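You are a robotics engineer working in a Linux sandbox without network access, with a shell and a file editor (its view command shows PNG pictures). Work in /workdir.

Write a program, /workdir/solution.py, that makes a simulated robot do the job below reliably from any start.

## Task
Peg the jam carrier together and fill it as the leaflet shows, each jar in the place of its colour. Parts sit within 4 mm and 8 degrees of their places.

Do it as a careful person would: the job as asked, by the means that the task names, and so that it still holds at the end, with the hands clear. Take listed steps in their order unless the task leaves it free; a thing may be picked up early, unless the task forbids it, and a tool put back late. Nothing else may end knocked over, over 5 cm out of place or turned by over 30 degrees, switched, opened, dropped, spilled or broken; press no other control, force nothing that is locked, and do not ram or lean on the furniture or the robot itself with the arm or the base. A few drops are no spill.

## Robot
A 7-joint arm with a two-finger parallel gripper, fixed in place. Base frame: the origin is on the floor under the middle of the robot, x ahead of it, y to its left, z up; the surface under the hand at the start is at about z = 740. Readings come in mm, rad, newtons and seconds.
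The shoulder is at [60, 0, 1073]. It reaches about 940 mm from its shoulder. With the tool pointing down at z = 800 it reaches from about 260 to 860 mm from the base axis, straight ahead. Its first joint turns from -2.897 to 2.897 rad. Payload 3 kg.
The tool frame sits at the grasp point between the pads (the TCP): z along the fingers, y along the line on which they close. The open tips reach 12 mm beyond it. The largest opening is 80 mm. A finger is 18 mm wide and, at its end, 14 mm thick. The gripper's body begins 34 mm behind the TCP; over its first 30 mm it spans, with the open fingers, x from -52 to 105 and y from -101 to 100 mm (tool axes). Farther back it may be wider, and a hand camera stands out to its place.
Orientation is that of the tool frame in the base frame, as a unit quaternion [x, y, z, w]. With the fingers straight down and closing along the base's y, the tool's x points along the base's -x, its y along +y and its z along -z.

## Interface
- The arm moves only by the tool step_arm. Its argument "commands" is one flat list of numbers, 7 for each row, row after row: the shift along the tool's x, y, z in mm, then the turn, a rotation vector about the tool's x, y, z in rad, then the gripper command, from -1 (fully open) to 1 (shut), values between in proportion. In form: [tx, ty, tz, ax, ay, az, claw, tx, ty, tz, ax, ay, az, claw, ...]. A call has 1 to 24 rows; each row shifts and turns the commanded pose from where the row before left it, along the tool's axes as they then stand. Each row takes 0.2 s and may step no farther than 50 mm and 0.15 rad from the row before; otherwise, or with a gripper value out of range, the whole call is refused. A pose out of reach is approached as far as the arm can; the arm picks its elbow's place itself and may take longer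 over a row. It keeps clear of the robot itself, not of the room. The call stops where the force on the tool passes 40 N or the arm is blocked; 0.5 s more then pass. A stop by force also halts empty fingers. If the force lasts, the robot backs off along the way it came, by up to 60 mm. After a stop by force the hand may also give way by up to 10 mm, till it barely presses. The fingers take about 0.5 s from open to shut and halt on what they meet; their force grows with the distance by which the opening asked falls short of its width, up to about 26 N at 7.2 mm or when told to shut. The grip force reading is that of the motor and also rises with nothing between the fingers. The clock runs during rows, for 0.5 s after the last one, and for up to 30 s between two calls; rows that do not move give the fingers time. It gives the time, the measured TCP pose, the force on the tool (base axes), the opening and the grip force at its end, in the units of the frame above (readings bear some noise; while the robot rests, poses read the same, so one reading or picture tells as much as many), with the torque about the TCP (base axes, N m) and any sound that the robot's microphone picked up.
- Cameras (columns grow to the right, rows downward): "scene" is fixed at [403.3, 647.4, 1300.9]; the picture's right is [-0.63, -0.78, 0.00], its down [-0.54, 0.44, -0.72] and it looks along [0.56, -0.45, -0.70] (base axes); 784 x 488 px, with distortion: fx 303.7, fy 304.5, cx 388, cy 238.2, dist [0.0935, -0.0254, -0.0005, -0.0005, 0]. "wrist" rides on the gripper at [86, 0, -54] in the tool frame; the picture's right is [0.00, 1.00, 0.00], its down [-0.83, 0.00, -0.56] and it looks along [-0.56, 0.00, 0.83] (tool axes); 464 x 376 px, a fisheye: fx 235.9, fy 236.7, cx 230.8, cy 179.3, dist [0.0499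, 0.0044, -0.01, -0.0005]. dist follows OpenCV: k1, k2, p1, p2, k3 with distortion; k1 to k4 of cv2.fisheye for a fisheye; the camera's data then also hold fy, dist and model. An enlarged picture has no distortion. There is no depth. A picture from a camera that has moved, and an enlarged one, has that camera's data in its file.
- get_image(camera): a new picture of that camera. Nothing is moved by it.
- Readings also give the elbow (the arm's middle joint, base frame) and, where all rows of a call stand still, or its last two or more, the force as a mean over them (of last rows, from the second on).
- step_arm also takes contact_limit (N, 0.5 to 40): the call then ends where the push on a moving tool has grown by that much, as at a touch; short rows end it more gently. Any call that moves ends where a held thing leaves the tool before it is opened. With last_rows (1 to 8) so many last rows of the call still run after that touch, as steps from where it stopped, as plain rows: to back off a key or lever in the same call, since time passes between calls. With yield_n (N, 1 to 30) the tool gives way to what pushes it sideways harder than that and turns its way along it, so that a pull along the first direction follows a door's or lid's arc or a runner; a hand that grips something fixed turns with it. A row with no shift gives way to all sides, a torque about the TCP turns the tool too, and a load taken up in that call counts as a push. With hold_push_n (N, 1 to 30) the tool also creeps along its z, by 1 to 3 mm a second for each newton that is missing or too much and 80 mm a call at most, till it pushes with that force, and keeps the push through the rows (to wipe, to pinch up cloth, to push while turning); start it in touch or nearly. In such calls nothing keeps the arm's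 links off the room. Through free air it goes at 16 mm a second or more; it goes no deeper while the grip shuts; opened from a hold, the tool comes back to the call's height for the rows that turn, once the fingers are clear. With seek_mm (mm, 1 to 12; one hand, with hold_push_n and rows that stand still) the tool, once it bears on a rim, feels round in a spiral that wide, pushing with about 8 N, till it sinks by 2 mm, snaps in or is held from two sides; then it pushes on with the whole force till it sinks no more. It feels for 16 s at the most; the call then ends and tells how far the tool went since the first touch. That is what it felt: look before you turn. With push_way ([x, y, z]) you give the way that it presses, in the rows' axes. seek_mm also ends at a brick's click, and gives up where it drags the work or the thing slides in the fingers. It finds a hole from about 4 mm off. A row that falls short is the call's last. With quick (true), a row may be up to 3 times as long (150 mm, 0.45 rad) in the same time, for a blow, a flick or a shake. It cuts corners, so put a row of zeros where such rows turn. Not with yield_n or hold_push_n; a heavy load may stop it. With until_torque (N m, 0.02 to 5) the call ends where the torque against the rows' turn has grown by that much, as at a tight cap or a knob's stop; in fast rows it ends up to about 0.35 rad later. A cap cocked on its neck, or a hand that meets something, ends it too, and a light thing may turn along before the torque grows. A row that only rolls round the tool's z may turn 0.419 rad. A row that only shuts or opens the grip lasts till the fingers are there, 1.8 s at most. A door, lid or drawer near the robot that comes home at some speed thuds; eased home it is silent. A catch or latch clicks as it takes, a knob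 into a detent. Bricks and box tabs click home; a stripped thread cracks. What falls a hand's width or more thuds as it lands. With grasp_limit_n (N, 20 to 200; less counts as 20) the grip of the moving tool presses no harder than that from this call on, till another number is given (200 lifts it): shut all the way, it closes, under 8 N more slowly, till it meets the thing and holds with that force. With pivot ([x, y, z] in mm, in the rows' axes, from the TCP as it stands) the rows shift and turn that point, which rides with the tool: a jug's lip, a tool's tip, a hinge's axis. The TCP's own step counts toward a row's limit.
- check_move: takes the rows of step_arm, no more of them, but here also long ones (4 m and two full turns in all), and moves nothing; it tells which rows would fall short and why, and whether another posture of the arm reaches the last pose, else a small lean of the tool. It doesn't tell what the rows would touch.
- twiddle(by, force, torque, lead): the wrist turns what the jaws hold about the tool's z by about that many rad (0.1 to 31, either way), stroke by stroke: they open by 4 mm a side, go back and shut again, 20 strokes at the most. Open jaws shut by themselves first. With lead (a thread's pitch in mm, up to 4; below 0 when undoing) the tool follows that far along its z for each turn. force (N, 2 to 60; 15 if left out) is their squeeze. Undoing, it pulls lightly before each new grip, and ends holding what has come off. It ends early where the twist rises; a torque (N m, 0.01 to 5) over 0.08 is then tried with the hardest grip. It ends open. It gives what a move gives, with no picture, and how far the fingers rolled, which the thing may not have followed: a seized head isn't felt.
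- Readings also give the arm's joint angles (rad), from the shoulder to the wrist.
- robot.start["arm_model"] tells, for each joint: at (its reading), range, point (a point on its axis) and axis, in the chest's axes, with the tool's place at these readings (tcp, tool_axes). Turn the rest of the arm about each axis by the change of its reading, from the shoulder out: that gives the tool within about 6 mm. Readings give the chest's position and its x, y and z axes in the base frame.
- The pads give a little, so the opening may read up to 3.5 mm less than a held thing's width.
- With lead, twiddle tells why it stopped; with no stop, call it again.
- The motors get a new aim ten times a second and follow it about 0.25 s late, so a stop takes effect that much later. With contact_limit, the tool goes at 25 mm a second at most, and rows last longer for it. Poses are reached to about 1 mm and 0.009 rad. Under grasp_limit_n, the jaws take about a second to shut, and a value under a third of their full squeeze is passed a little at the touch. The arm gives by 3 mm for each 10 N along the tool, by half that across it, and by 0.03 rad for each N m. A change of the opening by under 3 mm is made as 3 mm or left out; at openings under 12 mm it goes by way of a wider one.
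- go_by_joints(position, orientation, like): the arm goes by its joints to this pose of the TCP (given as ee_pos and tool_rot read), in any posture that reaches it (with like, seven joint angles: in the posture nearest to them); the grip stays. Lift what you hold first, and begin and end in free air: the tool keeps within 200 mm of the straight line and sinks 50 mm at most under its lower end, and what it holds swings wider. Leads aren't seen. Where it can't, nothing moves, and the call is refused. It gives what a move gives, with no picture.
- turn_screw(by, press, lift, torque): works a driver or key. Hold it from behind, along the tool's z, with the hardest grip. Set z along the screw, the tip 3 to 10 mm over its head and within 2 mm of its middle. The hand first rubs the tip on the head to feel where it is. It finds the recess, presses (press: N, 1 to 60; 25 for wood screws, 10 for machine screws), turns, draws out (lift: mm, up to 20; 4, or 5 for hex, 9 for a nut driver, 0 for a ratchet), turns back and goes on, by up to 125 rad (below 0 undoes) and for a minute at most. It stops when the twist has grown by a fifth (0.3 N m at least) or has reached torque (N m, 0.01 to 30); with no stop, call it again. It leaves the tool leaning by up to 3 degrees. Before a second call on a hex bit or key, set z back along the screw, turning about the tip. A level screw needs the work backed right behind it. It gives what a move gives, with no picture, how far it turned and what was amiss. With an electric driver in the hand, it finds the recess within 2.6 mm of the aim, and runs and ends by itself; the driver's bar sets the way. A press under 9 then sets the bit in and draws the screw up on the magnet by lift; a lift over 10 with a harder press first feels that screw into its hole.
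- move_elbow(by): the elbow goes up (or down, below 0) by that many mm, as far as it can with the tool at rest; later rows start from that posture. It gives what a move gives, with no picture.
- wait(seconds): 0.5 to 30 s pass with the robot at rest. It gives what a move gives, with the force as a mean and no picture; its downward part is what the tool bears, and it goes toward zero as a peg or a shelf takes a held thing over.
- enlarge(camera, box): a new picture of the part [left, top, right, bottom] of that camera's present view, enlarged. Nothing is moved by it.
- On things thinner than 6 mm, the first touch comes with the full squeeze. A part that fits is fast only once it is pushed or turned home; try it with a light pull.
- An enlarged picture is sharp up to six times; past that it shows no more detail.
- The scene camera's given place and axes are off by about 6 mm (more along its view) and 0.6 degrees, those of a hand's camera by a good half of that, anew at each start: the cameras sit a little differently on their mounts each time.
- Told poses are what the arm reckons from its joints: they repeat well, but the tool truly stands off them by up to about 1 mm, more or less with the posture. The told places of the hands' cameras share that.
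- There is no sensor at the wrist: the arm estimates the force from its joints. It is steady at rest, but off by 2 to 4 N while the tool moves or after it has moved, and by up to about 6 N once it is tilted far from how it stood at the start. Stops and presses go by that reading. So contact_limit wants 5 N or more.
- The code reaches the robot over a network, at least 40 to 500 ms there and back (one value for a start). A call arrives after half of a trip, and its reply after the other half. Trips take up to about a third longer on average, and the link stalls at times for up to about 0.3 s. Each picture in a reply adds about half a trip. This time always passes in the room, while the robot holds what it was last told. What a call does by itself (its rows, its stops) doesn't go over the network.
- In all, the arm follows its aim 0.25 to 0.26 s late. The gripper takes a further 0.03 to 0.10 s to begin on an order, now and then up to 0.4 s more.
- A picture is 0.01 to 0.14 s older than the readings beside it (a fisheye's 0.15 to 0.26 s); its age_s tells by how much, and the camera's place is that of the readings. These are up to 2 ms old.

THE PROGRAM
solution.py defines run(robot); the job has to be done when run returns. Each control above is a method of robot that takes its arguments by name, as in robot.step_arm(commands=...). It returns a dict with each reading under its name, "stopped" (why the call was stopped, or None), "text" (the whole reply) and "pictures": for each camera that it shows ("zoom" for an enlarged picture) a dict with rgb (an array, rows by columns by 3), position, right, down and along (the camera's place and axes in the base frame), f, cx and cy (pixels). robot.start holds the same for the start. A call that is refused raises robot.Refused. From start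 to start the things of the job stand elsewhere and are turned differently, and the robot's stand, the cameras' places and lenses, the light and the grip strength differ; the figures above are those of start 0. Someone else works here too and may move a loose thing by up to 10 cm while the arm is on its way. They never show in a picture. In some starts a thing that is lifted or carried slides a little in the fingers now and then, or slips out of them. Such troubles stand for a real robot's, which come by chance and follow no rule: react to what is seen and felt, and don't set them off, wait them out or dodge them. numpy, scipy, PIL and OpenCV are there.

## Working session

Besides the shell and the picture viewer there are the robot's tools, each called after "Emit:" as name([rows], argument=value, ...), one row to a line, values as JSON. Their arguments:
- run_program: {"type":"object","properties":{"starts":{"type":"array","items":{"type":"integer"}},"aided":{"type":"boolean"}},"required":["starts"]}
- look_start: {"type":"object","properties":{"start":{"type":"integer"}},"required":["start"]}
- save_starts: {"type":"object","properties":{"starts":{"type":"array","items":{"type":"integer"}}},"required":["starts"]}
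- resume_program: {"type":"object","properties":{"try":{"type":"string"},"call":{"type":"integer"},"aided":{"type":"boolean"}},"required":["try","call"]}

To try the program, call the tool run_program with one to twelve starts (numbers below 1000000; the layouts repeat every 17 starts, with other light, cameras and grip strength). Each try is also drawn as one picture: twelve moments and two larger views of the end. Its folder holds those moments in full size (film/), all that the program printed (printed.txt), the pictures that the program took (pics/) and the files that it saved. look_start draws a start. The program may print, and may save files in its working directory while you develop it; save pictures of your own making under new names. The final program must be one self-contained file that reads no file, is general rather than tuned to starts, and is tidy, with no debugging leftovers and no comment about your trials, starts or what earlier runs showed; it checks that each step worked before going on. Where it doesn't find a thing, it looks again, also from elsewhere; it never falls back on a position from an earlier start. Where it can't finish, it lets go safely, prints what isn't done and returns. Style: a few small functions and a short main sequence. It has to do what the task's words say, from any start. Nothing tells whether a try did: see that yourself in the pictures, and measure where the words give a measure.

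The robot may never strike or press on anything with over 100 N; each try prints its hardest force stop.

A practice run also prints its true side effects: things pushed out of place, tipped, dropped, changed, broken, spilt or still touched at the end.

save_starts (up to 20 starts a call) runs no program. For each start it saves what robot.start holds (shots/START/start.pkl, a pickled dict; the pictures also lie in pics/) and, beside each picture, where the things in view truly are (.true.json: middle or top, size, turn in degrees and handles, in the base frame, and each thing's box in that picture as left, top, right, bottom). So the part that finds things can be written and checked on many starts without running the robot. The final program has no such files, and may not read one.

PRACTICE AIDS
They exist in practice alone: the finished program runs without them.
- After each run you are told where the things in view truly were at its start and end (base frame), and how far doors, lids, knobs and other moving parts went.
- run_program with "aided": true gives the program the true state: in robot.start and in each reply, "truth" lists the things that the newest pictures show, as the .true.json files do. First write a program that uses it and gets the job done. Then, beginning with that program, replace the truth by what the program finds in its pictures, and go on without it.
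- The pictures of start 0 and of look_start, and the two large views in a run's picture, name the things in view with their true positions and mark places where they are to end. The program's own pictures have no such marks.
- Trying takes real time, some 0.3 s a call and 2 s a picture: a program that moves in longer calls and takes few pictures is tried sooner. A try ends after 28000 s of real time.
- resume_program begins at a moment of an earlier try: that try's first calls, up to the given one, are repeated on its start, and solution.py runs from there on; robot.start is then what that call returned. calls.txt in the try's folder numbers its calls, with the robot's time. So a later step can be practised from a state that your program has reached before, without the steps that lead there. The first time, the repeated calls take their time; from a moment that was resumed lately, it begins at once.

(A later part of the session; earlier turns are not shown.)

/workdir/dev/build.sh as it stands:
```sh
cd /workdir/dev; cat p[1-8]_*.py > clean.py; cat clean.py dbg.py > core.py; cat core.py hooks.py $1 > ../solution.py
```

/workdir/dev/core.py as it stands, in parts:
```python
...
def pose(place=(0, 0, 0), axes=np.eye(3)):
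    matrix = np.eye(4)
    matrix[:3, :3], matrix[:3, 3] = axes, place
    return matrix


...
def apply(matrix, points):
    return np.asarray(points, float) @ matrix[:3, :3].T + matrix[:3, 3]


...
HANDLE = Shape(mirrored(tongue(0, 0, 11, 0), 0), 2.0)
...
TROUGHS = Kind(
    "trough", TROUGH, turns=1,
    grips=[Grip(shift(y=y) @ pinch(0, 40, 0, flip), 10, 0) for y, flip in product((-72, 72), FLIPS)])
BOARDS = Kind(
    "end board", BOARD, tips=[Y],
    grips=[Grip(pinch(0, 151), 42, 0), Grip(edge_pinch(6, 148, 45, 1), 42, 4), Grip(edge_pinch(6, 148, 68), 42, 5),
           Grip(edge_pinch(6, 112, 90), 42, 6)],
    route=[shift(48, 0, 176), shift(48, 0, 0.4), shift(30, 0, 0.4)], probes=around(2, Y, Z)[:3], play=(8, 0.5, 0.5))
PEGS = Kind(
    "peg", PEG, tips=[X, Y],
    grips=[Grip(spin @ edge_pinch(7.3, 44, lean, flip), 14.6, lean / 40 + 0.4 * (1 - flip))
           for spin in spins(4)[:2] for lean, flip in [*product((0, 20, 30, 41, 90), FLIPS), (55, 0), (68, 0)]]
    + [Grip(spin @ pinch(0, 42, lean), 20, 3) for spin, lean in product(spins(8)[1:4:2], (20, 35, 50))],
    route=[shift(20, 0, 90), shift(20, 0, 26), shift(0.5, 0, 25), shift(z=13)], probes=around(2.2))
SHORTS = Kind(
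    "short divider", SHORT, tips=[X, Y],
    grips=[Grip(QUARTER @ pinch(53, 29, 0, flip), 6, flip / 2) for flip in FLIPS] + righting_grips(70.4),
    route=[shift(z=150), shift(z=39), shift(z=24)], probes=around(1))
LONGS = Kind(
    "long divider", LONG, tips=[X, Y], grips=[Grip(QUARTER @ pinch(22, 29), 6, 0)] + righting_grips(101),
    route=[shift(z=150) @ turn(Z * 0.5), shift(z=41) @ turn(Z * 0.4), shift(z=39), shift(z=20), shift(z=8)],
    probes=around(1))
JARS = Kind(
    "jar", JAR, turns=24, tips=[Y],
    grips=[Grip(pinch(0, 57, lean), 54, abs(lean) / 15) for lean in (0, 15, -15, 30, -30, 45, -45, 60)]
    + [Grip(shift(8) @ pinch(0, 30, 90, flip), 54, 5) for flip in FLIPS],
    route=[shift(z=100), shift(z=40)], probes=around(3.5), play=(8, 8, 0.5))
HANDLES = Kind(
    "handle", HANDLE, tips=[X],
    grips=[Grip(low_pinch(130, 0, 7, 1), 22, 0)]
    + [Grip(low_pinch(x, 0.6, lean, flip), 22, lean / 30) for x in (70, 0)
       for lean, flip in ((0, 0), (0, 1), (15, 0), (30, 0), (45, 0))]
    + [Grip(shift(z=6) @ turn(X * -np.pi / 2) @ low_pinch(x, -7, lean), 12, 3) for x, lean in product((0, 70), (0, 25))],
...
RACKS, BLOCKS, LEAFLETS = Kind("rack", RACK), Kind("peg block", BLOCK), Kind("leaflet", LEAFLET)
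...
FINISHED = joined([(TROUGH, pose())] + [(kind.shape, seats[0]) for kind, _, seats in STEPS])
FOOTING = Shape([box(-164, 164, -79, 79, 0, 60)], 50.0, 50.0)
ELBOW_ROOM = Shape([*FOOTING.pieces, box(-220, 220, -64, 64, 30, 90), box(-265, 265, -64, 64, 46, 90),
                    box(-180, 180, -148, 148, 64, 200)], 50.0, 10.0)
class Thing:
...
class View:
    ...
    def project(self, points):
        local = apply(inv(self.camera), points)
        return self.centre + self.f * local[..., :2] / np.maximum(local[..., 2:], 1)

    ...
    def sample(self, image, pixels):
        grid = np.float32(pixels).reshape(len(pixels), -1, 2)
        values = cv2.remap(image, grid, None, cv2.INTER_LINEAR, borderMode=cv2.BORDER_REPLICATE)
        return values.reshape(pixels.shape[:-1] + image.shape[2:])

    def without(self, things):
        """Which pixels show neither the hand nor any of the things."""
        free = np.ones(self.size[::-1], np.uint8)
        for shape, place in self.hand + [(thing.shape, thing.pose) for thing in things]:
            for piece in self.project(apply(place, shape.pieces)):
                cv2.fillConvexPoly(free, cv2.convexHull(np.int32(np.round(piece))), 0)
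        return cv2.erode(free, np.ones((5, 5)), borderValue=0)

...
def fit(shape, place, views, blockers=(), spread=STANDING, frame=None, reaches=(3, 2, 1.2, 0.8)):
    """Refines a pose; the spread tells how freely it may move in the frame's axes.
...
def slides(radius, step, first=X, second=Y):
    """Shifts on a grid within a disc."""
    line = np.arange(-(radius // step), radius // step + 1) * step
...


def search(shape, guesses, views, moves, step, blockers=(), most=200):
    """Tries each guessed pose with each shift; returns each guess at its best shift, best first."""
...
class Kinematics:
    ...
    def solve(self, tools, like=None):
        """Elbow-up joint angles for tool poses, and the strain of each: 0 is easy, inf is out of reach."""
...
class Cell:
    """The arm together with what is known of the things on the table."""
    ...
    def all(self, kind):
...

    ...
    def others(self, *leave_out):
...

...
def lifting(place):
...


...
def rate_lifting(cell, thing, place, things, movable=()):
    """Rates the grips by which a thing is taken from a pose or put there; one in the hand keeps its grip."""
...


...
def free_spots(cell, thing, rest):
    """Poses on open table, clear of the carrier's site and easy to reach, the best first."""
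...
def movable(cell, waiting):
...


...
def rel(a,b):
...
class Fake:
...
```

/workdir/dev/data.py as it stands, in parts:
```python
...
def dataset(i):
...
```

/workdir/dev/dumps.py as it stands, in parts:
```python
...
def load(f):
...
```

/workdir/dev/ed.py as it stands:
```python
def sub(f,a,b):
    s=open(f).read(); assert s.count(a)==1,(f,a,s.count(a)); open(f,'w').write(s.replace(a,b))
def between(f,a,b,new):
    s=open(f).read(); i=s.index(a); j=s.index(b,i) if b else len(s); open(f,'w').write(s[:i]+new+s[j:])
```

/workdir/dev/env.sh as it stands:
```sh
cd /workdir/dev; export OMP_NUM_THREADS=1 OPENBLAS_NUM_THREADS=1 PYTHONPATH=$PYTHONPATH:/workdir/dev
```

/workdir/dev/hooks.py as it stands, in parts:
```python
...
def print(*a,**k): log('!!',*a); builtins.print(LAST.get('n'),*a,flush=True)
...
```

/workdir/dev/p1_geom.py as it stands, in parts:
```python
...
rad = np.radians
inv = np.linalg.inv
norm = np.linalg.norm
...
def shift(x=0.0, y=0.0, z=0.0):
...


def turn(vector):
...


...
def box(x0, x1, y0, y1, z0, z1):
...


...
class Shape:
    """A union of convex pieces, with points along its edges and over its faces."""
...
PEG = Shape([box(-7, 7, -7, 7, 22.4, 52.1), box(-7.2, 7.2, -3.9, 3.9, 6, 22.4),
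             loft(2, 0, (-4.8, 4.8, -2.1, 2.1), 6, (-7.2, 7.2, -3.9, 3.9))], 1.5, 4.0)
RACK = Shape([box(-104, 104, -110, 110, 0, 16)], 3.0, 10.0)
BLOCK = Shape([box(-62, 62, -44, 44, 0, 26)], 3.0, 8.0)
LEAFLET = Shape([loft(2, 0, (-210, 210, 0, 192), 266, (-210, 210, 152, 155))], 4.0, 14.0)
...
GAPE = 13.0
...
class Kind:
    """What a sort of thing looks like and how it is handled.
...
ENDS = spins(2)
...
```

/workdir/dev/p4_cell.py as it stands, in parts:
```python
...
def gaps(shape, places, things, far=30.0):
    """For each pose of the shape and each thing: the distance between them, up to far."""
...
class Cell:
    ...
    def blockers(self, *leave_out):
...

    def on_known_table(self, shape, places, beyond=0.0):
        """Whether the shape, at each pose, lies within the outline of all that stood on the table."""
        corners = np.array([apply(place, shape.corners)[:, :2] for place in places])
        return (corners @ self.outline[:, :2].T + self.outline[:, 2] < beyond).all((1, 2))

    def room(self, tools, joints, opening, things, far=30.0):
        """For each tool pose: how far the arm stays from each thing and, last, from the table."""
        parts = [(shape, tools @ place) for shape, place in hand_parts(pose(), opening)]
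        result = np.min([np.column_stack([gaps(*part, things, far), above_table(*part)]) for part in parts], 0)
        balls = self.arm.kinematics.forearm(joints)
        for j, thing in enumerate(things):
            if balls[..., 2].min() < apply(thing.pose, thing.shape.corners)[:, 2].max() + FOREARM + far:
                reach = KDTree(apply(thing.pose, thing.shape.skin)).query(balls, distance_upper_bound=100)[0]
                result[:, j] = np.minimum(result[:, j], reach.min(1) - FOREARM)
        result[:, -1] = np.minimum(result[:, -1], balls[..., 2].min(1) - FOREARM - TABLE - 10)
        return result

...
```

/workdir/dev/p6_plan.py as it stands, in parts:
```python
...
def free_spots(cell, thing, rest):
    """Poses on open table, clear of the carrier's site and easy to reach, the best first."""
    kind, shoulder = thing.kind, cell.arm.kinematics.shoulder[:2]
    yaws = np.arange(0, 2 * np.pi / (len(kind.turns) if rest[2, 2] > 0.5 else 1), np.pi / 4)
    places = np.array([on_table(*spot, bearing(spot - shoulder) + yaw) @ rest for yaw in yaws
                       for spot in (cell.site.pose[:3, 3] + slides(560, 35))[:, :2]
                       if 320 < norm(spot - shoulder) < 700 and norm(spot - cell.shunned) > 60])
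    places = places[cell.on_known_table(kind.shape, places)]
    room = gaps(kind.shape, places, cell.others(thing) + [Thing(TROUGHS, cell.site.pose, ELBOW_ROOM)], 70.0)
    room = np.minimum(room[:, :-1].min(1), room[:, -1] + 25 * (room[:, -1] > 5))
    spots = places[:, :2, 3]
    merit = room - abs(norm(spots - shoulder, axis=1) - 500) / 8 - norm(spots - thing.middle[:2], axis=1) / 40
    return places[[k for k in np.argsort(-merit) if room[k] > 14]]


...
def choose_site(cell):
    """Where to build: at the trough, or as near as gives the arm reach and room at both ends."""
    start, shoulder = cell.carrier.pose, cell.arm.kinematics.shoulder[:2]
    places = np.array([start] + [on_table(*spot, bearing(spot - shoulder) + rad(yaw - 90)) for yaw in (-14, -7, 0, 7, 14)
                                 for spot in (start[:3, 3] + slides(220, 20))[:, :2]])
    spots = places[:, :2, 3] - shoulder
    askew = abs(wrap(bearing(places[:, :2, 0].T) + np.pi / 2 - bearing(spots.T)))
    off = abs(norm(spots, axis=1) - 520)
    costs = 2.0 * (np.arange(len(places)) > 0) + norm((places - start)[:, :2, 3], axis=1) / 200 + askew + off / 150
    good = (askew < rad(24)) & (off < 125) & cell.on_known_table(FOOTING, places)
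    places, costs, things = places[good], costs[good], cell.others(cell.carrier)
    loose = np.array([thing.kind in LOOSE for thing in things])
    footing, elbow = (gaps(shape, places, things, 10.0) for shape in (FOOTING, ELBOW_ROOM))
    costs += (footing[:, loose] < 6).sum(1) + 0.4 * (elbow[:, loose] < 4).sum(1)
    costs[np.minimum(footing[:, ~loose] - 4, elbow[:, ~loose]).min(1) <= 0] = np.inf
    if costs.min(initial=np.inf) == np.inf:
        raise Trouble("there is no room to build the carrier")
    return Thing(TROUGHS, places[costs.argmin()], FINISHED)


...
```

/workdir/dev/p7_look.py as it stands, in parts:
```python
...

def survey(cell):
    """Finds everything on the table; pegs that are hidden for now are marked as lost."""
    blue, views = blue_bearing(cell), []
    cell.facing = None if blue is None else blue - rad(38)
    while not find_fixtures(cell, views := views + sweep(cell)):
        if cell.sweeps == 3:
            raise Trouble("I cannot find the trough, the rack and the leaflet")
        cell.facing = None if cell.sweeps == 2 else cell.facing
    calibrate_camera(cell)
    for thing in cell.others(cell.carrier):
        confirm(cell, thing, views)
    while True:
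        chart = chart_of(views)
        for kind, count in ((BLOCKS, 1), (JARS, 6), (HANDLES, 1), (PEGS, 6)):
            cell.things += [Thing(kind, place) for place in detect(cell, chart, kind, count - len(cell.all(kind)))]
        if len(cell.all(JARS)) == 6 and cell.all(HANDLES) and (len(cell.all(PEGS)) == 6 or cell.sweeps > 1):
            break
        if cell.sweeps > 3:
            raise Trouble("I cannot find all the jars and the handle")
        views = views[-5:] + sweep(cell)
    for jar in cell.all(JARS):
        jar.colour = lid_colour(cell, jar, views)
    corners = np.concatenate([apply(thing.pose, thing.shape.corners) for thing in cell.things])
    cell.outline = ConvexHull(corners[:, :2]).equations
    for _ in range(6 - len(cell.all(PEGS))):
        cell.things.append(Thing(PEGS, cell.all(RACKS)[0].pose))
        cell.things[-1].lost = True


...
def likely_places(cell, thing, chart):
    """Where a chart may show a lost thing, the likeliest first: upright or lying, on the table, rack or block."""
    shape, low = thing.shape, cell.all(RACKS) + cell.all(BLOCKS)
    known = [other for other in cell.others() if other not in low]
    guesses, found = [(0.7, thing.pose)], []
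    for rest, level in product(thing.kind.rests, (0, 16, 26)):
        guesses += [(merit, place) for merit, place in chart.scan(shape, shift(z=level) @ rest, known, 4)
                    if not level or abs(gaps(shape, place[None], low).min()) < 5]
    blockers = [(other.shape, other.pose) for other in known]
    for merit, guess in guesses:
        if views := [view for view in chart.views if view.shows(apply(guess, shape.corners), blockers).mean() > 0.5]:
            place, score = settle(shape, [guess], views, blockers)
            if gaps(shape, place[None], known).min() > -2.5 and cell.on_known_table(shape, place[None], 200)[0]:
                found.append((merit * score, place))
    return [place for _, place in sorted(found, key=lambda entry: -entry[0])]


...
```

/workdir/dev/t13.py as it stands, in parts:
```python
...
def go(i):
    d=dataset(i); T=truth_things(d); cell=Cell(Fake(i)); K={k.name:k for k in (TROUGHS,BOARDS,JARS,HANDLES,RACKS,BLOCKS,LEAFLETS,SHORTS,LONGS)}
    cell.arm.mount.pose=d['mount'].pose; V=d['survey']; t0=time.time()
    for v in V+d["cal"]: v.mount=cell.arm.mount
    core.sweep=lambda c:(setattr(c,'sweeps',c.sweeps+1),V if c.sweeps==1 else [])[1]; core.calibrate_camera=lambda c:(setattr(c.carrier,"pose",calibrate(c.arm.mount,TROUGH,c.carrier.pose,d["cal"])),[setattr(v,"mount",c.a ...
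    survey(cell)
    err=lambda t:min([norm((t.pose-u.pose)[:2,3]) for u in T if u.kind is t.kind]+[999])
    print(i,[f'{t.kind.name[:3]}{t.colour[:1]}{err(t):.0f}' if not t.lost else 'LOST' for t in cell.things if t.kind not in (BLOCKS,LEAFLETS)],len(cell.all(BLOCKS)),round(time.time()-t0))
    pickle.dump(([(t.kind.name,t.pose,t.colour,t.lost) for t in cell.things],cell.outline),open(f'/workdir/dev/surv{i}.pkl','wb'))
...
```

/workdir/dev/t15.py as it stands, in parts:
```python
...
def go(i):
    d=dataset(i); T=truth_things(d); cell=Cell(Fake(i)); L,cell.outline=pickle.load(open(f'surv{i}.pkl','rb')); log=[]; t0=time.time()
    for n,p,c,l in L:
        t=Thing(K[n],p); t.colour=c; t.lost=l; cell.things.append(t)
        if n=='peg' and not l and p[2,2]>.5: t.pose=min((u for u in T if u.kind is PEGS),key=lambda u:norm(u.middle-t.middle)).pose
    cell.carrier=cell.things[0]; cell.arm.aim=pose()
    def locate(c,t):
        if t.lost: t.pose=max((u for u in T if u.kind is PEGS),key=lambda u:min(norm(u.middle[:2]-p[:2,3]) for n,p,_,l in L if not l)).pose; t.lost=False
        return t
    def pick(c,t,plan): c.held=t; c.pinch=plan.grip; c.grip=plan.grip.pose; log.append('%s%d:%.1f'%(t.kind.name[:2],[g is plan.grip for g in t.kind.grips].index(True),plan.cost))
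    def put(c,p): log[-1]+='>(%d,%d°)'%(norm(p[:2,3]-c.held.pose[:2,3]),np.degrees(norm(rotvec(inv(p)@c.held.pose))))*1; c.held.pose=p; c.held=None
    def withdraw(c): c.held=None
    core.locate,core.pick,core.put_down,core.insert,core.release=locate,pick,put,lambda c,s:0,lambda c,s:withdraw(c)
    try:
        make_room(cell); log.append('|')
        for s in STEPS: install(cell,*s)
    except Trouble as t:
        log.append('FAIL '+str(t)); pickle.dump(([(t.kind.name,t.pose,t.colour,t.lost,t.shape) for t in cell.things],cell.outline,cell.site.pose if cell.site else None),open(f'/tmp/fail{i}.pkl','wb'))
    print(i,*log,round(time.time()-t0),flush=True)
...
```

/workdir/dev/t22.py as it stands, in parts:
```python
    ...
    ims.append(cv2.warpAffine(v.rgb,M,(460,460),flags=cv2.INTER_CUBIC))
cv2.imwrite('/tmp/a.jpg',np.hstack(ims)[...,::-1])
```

```bash
. /workdir/dev/env.sh; cat > t27.py <<'E'
import core,sys
from data import *
K={k.name:k for k in (TROUGHS,BOARDS,JARS,HANDLES,RACKS,BLOCKS,LEAFLETS,SHORTS,LONGS,PEGS)}
def loadfail(i):
    L,outline,site=pickle.load(open(f'/tmp/fail{i}.pkl','rb')); cell=Cell(Fake(i)); cell.outline=outline
    for n,p,c,l,s in L:
        t=Thing(K[n],p,None if n!='trough' else s); t.colour=c; t.lost=l; cell.things.append(t)
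    cell.carrier=cell.things[0]; cell.site=Thing(TROUGHS,site,FINISHED); return cell
def topview(cell,extra=(),f='/tmp/a.png'):
    im=np.full((900,900,3),255,np.uint8); px=lambda p:np.int32(np.c_[600-p[:,1]*.6,700-p[:,0]*.6]*1)
    for (shape,place),col in [((t.shape,t.pose),(0,0,0)) for t in cell.others()]+[((FOOTING,cell.site.pose),(0,0,255)),((ELBOW_ROOM,cell.site.pose),(200,200,255))]+[(e,(0,160,0)) for e in extra]:
        for pc in apply(place,shape.pieces): cv2.polylines(im,[cv2.convexHull(px(pc))],True,col,1)
    g=np.array([[x,y,0] for x in range(-400,1100,6) for y in range(-600,1000,6)]); e=(g[:,:2]@cell.outline[:,:2].T+cell.outline[:,2]).max(1)
    for q in px(g[abs(e)<3]): cv2.circle(im,tuple(map(int,q)),1,(255,0,0),-1)
    cv2.circle(im,tuple(map(int,px(cell.arm.kinematics.shoulder[None])[0])),8,(0,0,0),-1); cv2.imwrite(f,im)
if __name__=='__main__':
    cell=loadfail(5); h=cell.all(HANDLES)[0]
    takes=rate_lifting(cell,h,h.pose,cell.others(h),movable(cell,()))
    print([(round(t.cost,1),[x.kind.name for x in t.in_way]) for t in takes])
    for rest in h.kind.rests: F=free_spots(cell,h,rest); print(len(F))
    topview(cell,[(HANDLE,p) for p in free_spots(cell,h,pose())[:10]])
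E
python3 t27.py
```

```text
[(np.float64(4.5), ['jar']), (inf, []), (inf, []), (inf, []), (inf, []), (inf, []), (inf, []), (inf, []), (inf, []), (inf, []), (inf, []), (inf, []), (inf, []), (inf, []), (inf, [])]
1
4
```

View /tmp/a.png

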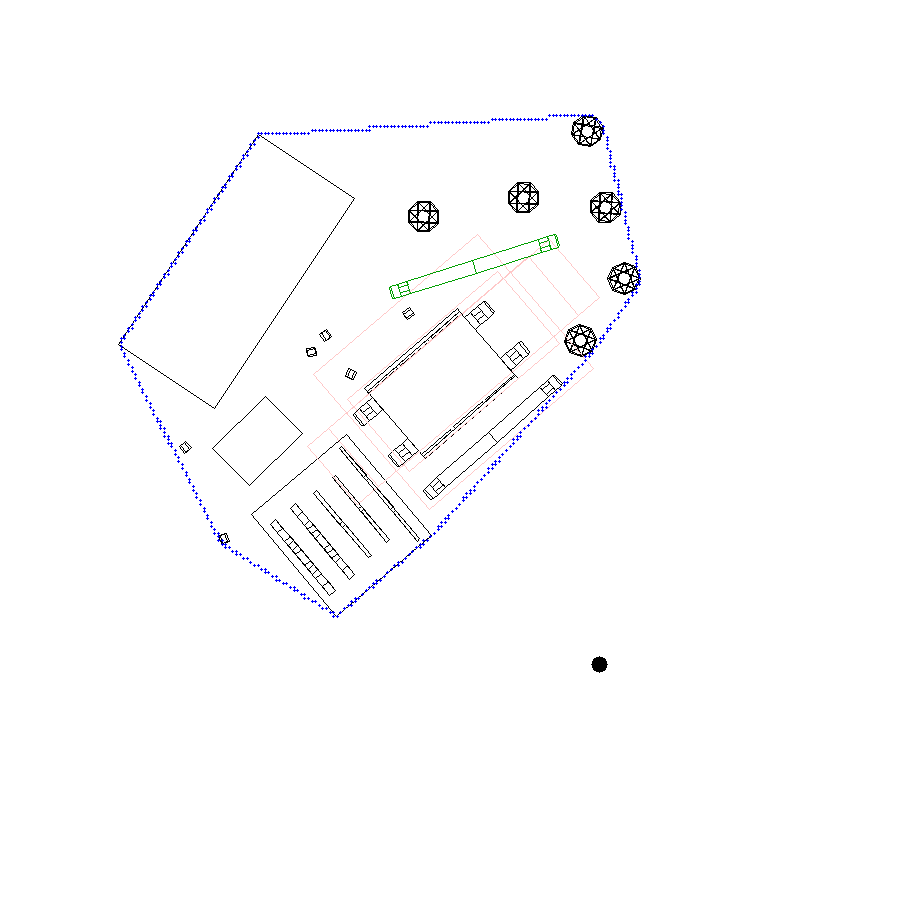

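```bash
. /workdir/dev/env.sh; cat > /tmp/e.py <<'E'
from ed import *
f='p4_cell.py'
between(f,"    def on_known_table(","    def room(",'''    def on_known_table(self, points, places, beyond=0.0):
        """Whether points, carried by each pose, lie within the outline of all that stood on the table."""
        spots = np.array([apply(place, points)[:, :2] for place in places])
        return (spots @ self.outline[:, :2].T + self.outline[:, 2] < beyond).all((1, 2))

''')
f='p6_plan.py'
sub(f,"cell.on_known_table(kind.shape, places)","cell.on_known_table(0.6 * kind.shape.corners + 0.4 * kind.shape.middle, places)")
sub(f,"cell.on_known_table(FOOTING, places)","cell.on_known_table(FOOTING.corners, places)")
sub(f,"else 1), np.pi / 4)","else 1), np.pi / 8 if kind is HANDLES else np.pi / 4)")
sub('p7_look.py',"cell.on_known_table(shape, place[None], 200)","cell.on_known_table([shape.middle], place[None], 200)")
E
python3 /tmp/e.py; sh build.sh; (python3 t15.py 5 7 8 > /tmp/o1 2>&1 & /usr/bin/time -f %MkB python3 t13.py 2 > /tmp/o2 2>&1; python3 t15.py 11 16 >> /tmp/o2 2>&1; wait); cat /tmp/o1 /tmp/o2 | sed -E 's/:[0-9]+\.[0-9]//g'; free -m
```

```text
5 FAIL I find no way to shift the handle 27
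7 ha0>(207,160°) | en0 en0 pe2 ja0>(103,114°) pe3 pe2 pe2 sh0 sh0 lo0 ja0 ja0 ja0 ja0 ja0 ja0 ha0 pe1 pe10 98
8 pe13>(380,107°) ha6>(526,81°) tr1>(82,95°) | en0 en0 ja0>(322,38°) pe3 pe2 pe2 pe2 sh0 sh0 lo0 ja0 ja0 ja0 ja4 ja0 ja0 pe13>(915,88°) ha0 pe1 pe1 107
bash: line 174: /usr/bin/time: No such file or directory
11 tr3>(40,24°) | en0 en0 pe13>(473,135°) pe3 pe1>(282,156°) ja0>(231,113°) pe3 pe1>(300,102°) pe2 pe2 sh0 sh0 lo0 ja0 ja0 ja0 ja0 ja0 ja1 ha1>(288,153°) ha0 pe6 pe0 122
16 ha1>(143,38°) tr1>(40,34°) | en0 en0 pe3 pe3 pe2 pe13>(255,136°) pe2 sh0 sh0 lo0 ja0 ja4 ja1 ja5 ja0 ja0 ha0 pe1 pe4 78
               total        used        free      shared  buff/cache   available
Mem:            3984         361        3509          13         346        3622
Swap:              0           0           0
```

```bash
. /workdir/dev/env.sh; cat > /tmp/p.py <<'E'
from t27 import *
cell=loadfail(5); h=cell.all(HANDLES)[0]
takes=rate_lifting(cell,h,h.pose,cell.others(h),movable(cell,()))
F=free_spots(cell,h,pose()); print(len(F))
things=cell.others(h)+[cell.site]
for p in F[:12]:
    r=rate_lifting(cell,h,p,things); print(p[:2,3],[round(float(t.cost),1) for t in r[:11]])
for g,gp in enumerate(HANDLES.grips[:11]):
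  for spin in ENDS:
    tools=np.array(lifting(h.pose@spin))@gp.pose; j,s=cell.arm.kinematics.solve(tools); o=cell.others(h)
    room=cell.room(tools,j,gp.width+GAPE,o,20.).min(0)
    print(g,s.max().round(1),[(t.kind.name,round(x)) for t,x in zip(o+[Thing(Kind('table',PEG),pose())],room) if x<6],end=' | ')
  print()
E
python3 /tmp/p.py
```

```text
3
[442.  174.2] [inf, inf, inf, inf, inf, inf, inf, inf, inf, inf, inf]
[407.  174.2] [inf, inf, inf, inf, inf, inf, inf, inf, inf, inf, inf]
[722.  209.2] [inf, inf, inf, inf, inf, inf, inf, inf, inf, inf, inf]
0 inf [('trough', 5), ('short divider', 4), ('table', 2)] | 0 0.0 [('jar', -13), ('table', 2)] | 
1 0.0 [('trough', -13), ('table', 2)] | 1 0.0 [('trough', -13), ('table', 2)] | 
2 0.0 [('trough', -13), ('table', 2)] | 2 0.0 [('trough', -13), ('table', 2)] | 
3 0.1 [('trough', -14), ('table', 2)] | 3 0.0 [('trough', -14), ('table', 2)] | 
4 0.2 [('trough', -18), ('table', 2)] | 4 0.0 [('trough', -17), ('table', 2)] | 
5 0.2 [('trough', -20), ('table', 2)] | 5 0.1 [('trough', -12), ('jar', 5), ('table', 2)] | 
6 0.0 [('trough', -13), ('table', 2)] | 6 0.0 [('trough', -13), ('table', 2)] | 
7 0.0 [('trough', -13), ('table', 2)] | 7 0.0 [('trough', -13), ('table', 2)] | 
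8 0.1 [('trough', -14), ('table', 2)] | 8 0.1 [('trough', -14), ('table', 2)] | 
9 0.2 [('trough', -18), ('table', 2)] | 9 0.1 [('trough', -17), ('table', 2)] | 
10 0.2 [('trough', -21), ('table', 2)] | 10 0.1 [('trough', -20), ('table', 2)] | 
```

```bash
. /workdir/dev/env.sh; cat > t28.py <<'E'
from data import *
K={k.name:k for k in (TROUGHS,BOARDS,JARS,HANDLES,RACKS,BLOCKS,LEAFLETS,SHORTS,LONGS,PEGS)}
ims=[]
for i in map(int,sys.argv[1:]):
    d=dataset(i); L,outline=pickle.load(open(f'surv{i}.pkl','rb')); R=[p for n,p,c,l in L if n=='rack'][0]
    xs,ys=np.meshgrid(np.arange(-500,1300,4.),np.arange(-700,900,4.)); g=apply(R,np.dstack([xs,ys,0*xs])); acc=np.zeros(g.shape); w=np.zeros(xs.shape)+1e-6
    for v in d['survey']:
        loc=apply(inv(v.camera),g); px=v.project(g); m=v.sample(v.without([]),px)*(loc[...,2]>50)*((px>3)&(px<v.size-4)).all(-1)/np.maximum(loc[...,2],50)**4*1e10
        acc+=v.sample(v.rgb,px)*m[...,None]; w+=m
    im=np.uint8(acc/w[...,None]).copy(); e=(g[...,:2]@outline[:,:2].T+outline[:,2]).max(-1); im[abs(e)<3]=(0,0,255)
    s=apply(inv(R),[60,0,740]); cv2.circle(im,(int((s[0]+500)/4),int((s[1]+700)/4)),4,(255,0,0),-1)
    cv2.putText(im,str(i),(4,18),0,.6,(255,255,255),2); ims.append(im[...,::-1])
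cv2.imwrite('/tmp/a.jpg',np.vstack([np.hstack(ims[k:k+3]) for k in range(0,len(ims),3)]))
E
python3 t28.py 0 2 5 7 8 9 11 12 16
```

```text
(no output)
```

View /tmp/a.jpg

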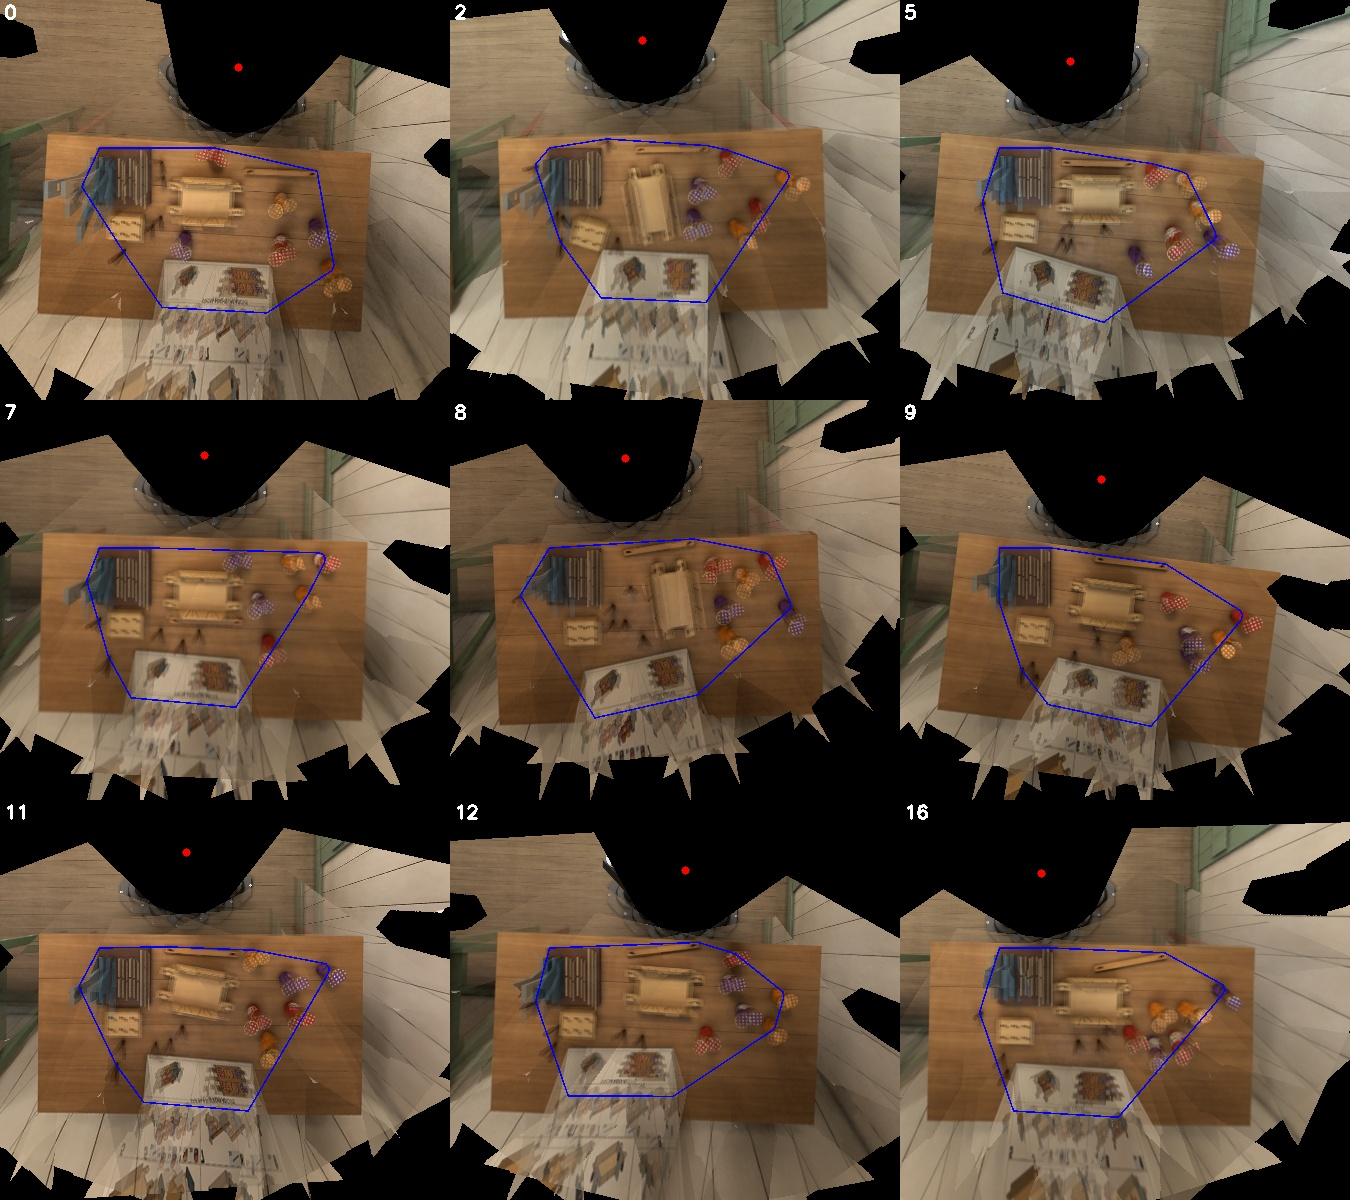

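```bash
. /workdir/dev/env.sh; cat > t29.py <<'E'
from data import *
def top(L,W): return Shape([box(-L/2,L/2,-W/2,W/2,-30,0)],5.,200.)
def find(i,shape):
    d=dataset(i); L,outline=pickle.load(open(f'surv{i}.pkl','rb')); R=shift(z=0)@[p for n,p,c,l in L if n=='rack'][0]; V=d['survey']
    bl=[(LEAFLET,p) for n,p,c,l in L if n=='leaflet']
    G=[R@turn(Z*rad(a))@shift(330,200) for a in np.arange(-15,15.1,.75)]
    P=search(shape,G,V,slides(110,8),8,bl,100)[0]
    return R,V,bl,fit(shape,P,V,bl,reaches=(12,8,6,4,3))
if len(sys.argv)==1:
    for i in (0,7,11):
        R,V,bl,(P,s)=find(i,top(1296,716))
        print(i,[(L,W,round(float(fit(top(L,W),P,V,bl,reaches=(8,6,4,3))[1]),2)) for L,W in ((1290,720),(1300,720),(1310,720),(1300,710),(1300,700),(1300,730))])
else:
    for i in range(17):
        t=time.time(); R,V,bl,(P,s)=find(i,top(*map(float,sys.argv[1:]))); print(i,rel(R,P)[[0,1,5]],'%.2f'%s,round(time.time()-t),end='; ')
E
python3 t29.py
```

```text
0 [(1290, 720, 0.6), (1300, 720, 0.66), (1310, 720, 0.6), (1300, 710, 0.59), (1300, 700, 0.4), (1300, 730, 0.39)]
7 [(1290, 720, 0.44), (1300, 720, 0.54), (1310, 720, 0.52), (1300, 710, 0.56), (1300, 700, 0.38), (1300, 730, 0.39)]
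11 [(1290, 720, 0.6), (1300, 720, 0.71), (1310, 720, 0.65), (1300, 710, 0.61), (1300, 700, 0.47), (1300, 730, 0.53)]
```

```bash
. /workdir/dev/env.sh; python3 t29.py 1302 716 > /tmp/o1 & python3 t29.py 1300 720; wait; echo; cat /tmp/o1
```

```text
0 [314.5 232.4   3.4] 0.66 1; 1 [320.6 182.5  -4. ] 0.53 1; 2 [350.2 196.2  -1.7] 0.45 1; 3 [329.8 190.2  -1.1] 0.83 1; 4 [330.7 240.5   2.9] 0.60 1; 5 [279.5 243.8   5. ] 0.60 1; 6 [333.9 226.1  -0.5] 0.66 1; 7 [308.7 208.2   1.6] 0.54 1; 8 [331.6 218.8  -2. ] 0.84 1; 9 [335.2 264.5   7.2] 0.64 1; 10 [344.6 209.4  -2.5] 0.49 1; 11 [299.5 197.    0.6] 0.71 1; 12 [321.5 213.5   2.5] 0.69 1; 13 [336.8 192.1  -4.2] 0.66 1; 14 [307.8 242.2   3.8] 0.75 1; 15 [362.9 166.2  -7.3] 0.68 1; 16 [262.7 236.    1.1] 0.63 1; 
0 [313.4 230.6   3.4] 0.67 1; 1 [321.7 180.8  -4. ] 0.62 1; 2 [351.8 194.4  -1.8] 0.55 1; 3 [330.8 188.5  -1.1] 0.74 1; 4 [328.8 238.4   2.9] 0.78 1; 5 [281.1 242.1   5. ] 0.73 1; 6 [332.4 224.4  -0.5] 0.70 1; 7 [309.7 206.2   1.6] 0.61 1; 8 [332.  217.1  -2. ] 0.72 1; 9 [336.7 262.9   7.2] 0.80 0; 10 [346.1 207.4  -2.5] 0.72 0; 11 [298.8 195.7   0.5] 0.64 1; 12 [322.8 211.8   2.5] 0.69 1; 13 [337.9 190.3  -4.2] 0.68 1; 14 [309.5 240.7   3.7] 0.71 1; 15 [363.9 164.3  -7.3] 0.75 1; 16 [263.9 234.3   1.1] 0.71 1; 
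```

```bash
. /workdir/dev/env.sh; cat > /tmp/e.py <<'E'
from ed import *
sub('p1_geom.py',"RACK = Shape(","TABLETOP = Shape([box(-651, 651, -358, 358, -30, 0)], 5.0, 200.0)\nRACK = Shape(")
between('p4_cell.py',"    def on_known_table(","    def room(",'''    def overhang(self, points, places):
        """For each pose: how far points that it carries reach over the outline of the safe table."""
        spots = np.array([apply(place, points)[:, :2] for place in places])
        return (spots @ self.outline[:, :2].T + self.outline[:, 2]).max((1, 2))

''')
f='p6_plan.py'
between(f,"    places = places[cell.on_known","    room = gaps(","    places = places[cell.overhang(kind.shape.corners, places) < 0]\n")
sub(f,"    spots = places[:, :2, 3]\n    merit","    spots, room = places[:, :2, 3], np.minimum(room, 20 - cell.overhang(kind.shape.corners, places))\n    merit")
sub(f,"cell.on_known_table(FOOTING.corners, places)","(cell.overhang(FOOTING.corners, places) < 0)")
sub(f,"320 < norm(spot - shoulder) < 700","320 < norm(spot - shoulder) < 740")
sub(f,"slides(560, 35)","slides(700, 35)")
f='p7_look.py'
sub(f,"cell.on_known_table([shape.middle], place[None], 200)[0]","cell.overhang([shape.middle], place[None]) < 40")
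sub(f,"""    corners = np.concatenate([apply(thing.pose, thing.shape.corners) for thing in cell.things])
    cell.outline = ConvexHull(corners[:, :2]).equations
""","""    cell.outline = table_outline(cell, views)
""")
sub(f,"def survey(cell):",'''def table_outline(cell, views):
    """The lines round what is safe to stand on: the table short of its edges, or at least what stands on it."""
    guesses = [cell.all(RACKS)[0].pose @ turn(Z * yaw) @ shift(330, 200) for yaw in rad(np.arange(-15, 16, 0.75))]
    table = search(TABLETOP, guesses, views, slides(130, 8), 8, cell.blockers(), 100)[0]
    table, score = fit(TABLETOP, table, views, cell.blockers(), reaches=(12, 8, 6, 4, 3))
    corners = [apply(thing.pose, thing.shape.corners) for thing in cell.others()]
    corners += [apply(table, TABLETOP.corners - 35 * np.sign(TABLETOP.corners))] if score > 0.4 else []
    return ConvexHull(np.concatenate(corners)[:, :2]).equations


def survey(cell):''')
sub('t13.py',"round(time.time()-t0))","round(time.time()-t0),len(cell.outline),resource.getrusage(0).ru_maxrss//1000)")
sub('t13.py',"import core","import core,resource")
E
python3 /tmp/e.py; sh build.sh; (python3 t13.py 0 1 2 3 4 5 6 7 8 > /tmp/o1 2>&1 & python3 t13.py 9 10 11 12 13 14 15 16 > /tmp/o2 2>&1; wait); cat /tmp/o1 /tmp/o2 | sed "s/\[.*\]//" | tr '\n' ';'
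```

```text
0  1 42 7 758;1  1 40 6 764;2  1 44 7 764;3  1 38 8 764;4  1 36 9 766;5  1 40 8 767;6  1 41 9 767;7  1 40 6 767;8  1 42 9 767;9  1 39 8 680;10  1 37 9 684;11  1 39 7 684;12  1 43 7 686;13  1 35 7 686;14  1 37 7 686;15  1 37 8 686;16  1 39 9 686;
```

```bash
. /workdir/dev/env.sh; (python3 t15.py 5 8 9 > /tmp/o1 2>&1 & python3 t15.py 11 13 16 > /tmp/o2 2>&1; wait); cat /tmp/o1 /tmp/o2 | sed -E 's/:[0-9]+\.[0-9]//g'
```

```text
5 ja0>(739,86°) ha0>(384,158°) tr1>(28,0°) | en0 en0 pe3 pe0>(489,60°) pe2 pe2 pe2 sh0 sh0 lo0 ja0 ja0 ja1 ja5 ja0 ja0 ha0 pe1 pe1 111
8 pe13>(454,151°) ha6>(570,72°) tr1>(82,95°) | en0 en0 ja0>(322,38°) pe2 pe3 pe2 pe2 sh0 sh0 lo0 ja0 ja0 ja0 ja4 ja0 ja0 ha0 pe1 pe1 110
9 | en0 en0 pe2 pe2 pe1>(554,164°) pe2 pe3>(764,65°) pe4 sh0 sh0 lo0 ja0 ja0 ja0 ja0 ja0 ja0 ha0 pe1 pe26>(725,171°) pe1 85
11 tr3>(40,24°) | en0 en0 pe13>(546,44°) pe3 pe1>(534,117°) ja0>(709,166°) pe3 pe1>(532,99°) pe2 pe2 sh0 sh0 lo0 ja0 ja0 ja0 ja0 ja0 ja1 ha1>(310,0°) ha0 pe6 pe0 115
13 tr3>(28,54°) | en0 en0 pe13>(356,85°) pe2 pe12>(455,100°) ja0>(121,140°) pe3 pe2 pe2 sh0 sh0 lo0 ja0 ja4 ja0 ja5 ja0 ja0 ha1>(191,18°) ha0 pe1 pe0 111
16 ha1>(729,108°) tr1>(40,34°) | en0 en0 pe3 pe3 pe2 pe13>(423,172°) pe2 sh0 sh0 lo0 ja0 ja4 ja1 ja5 ja0 ja0 ha0 pe1 pe4 76
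```

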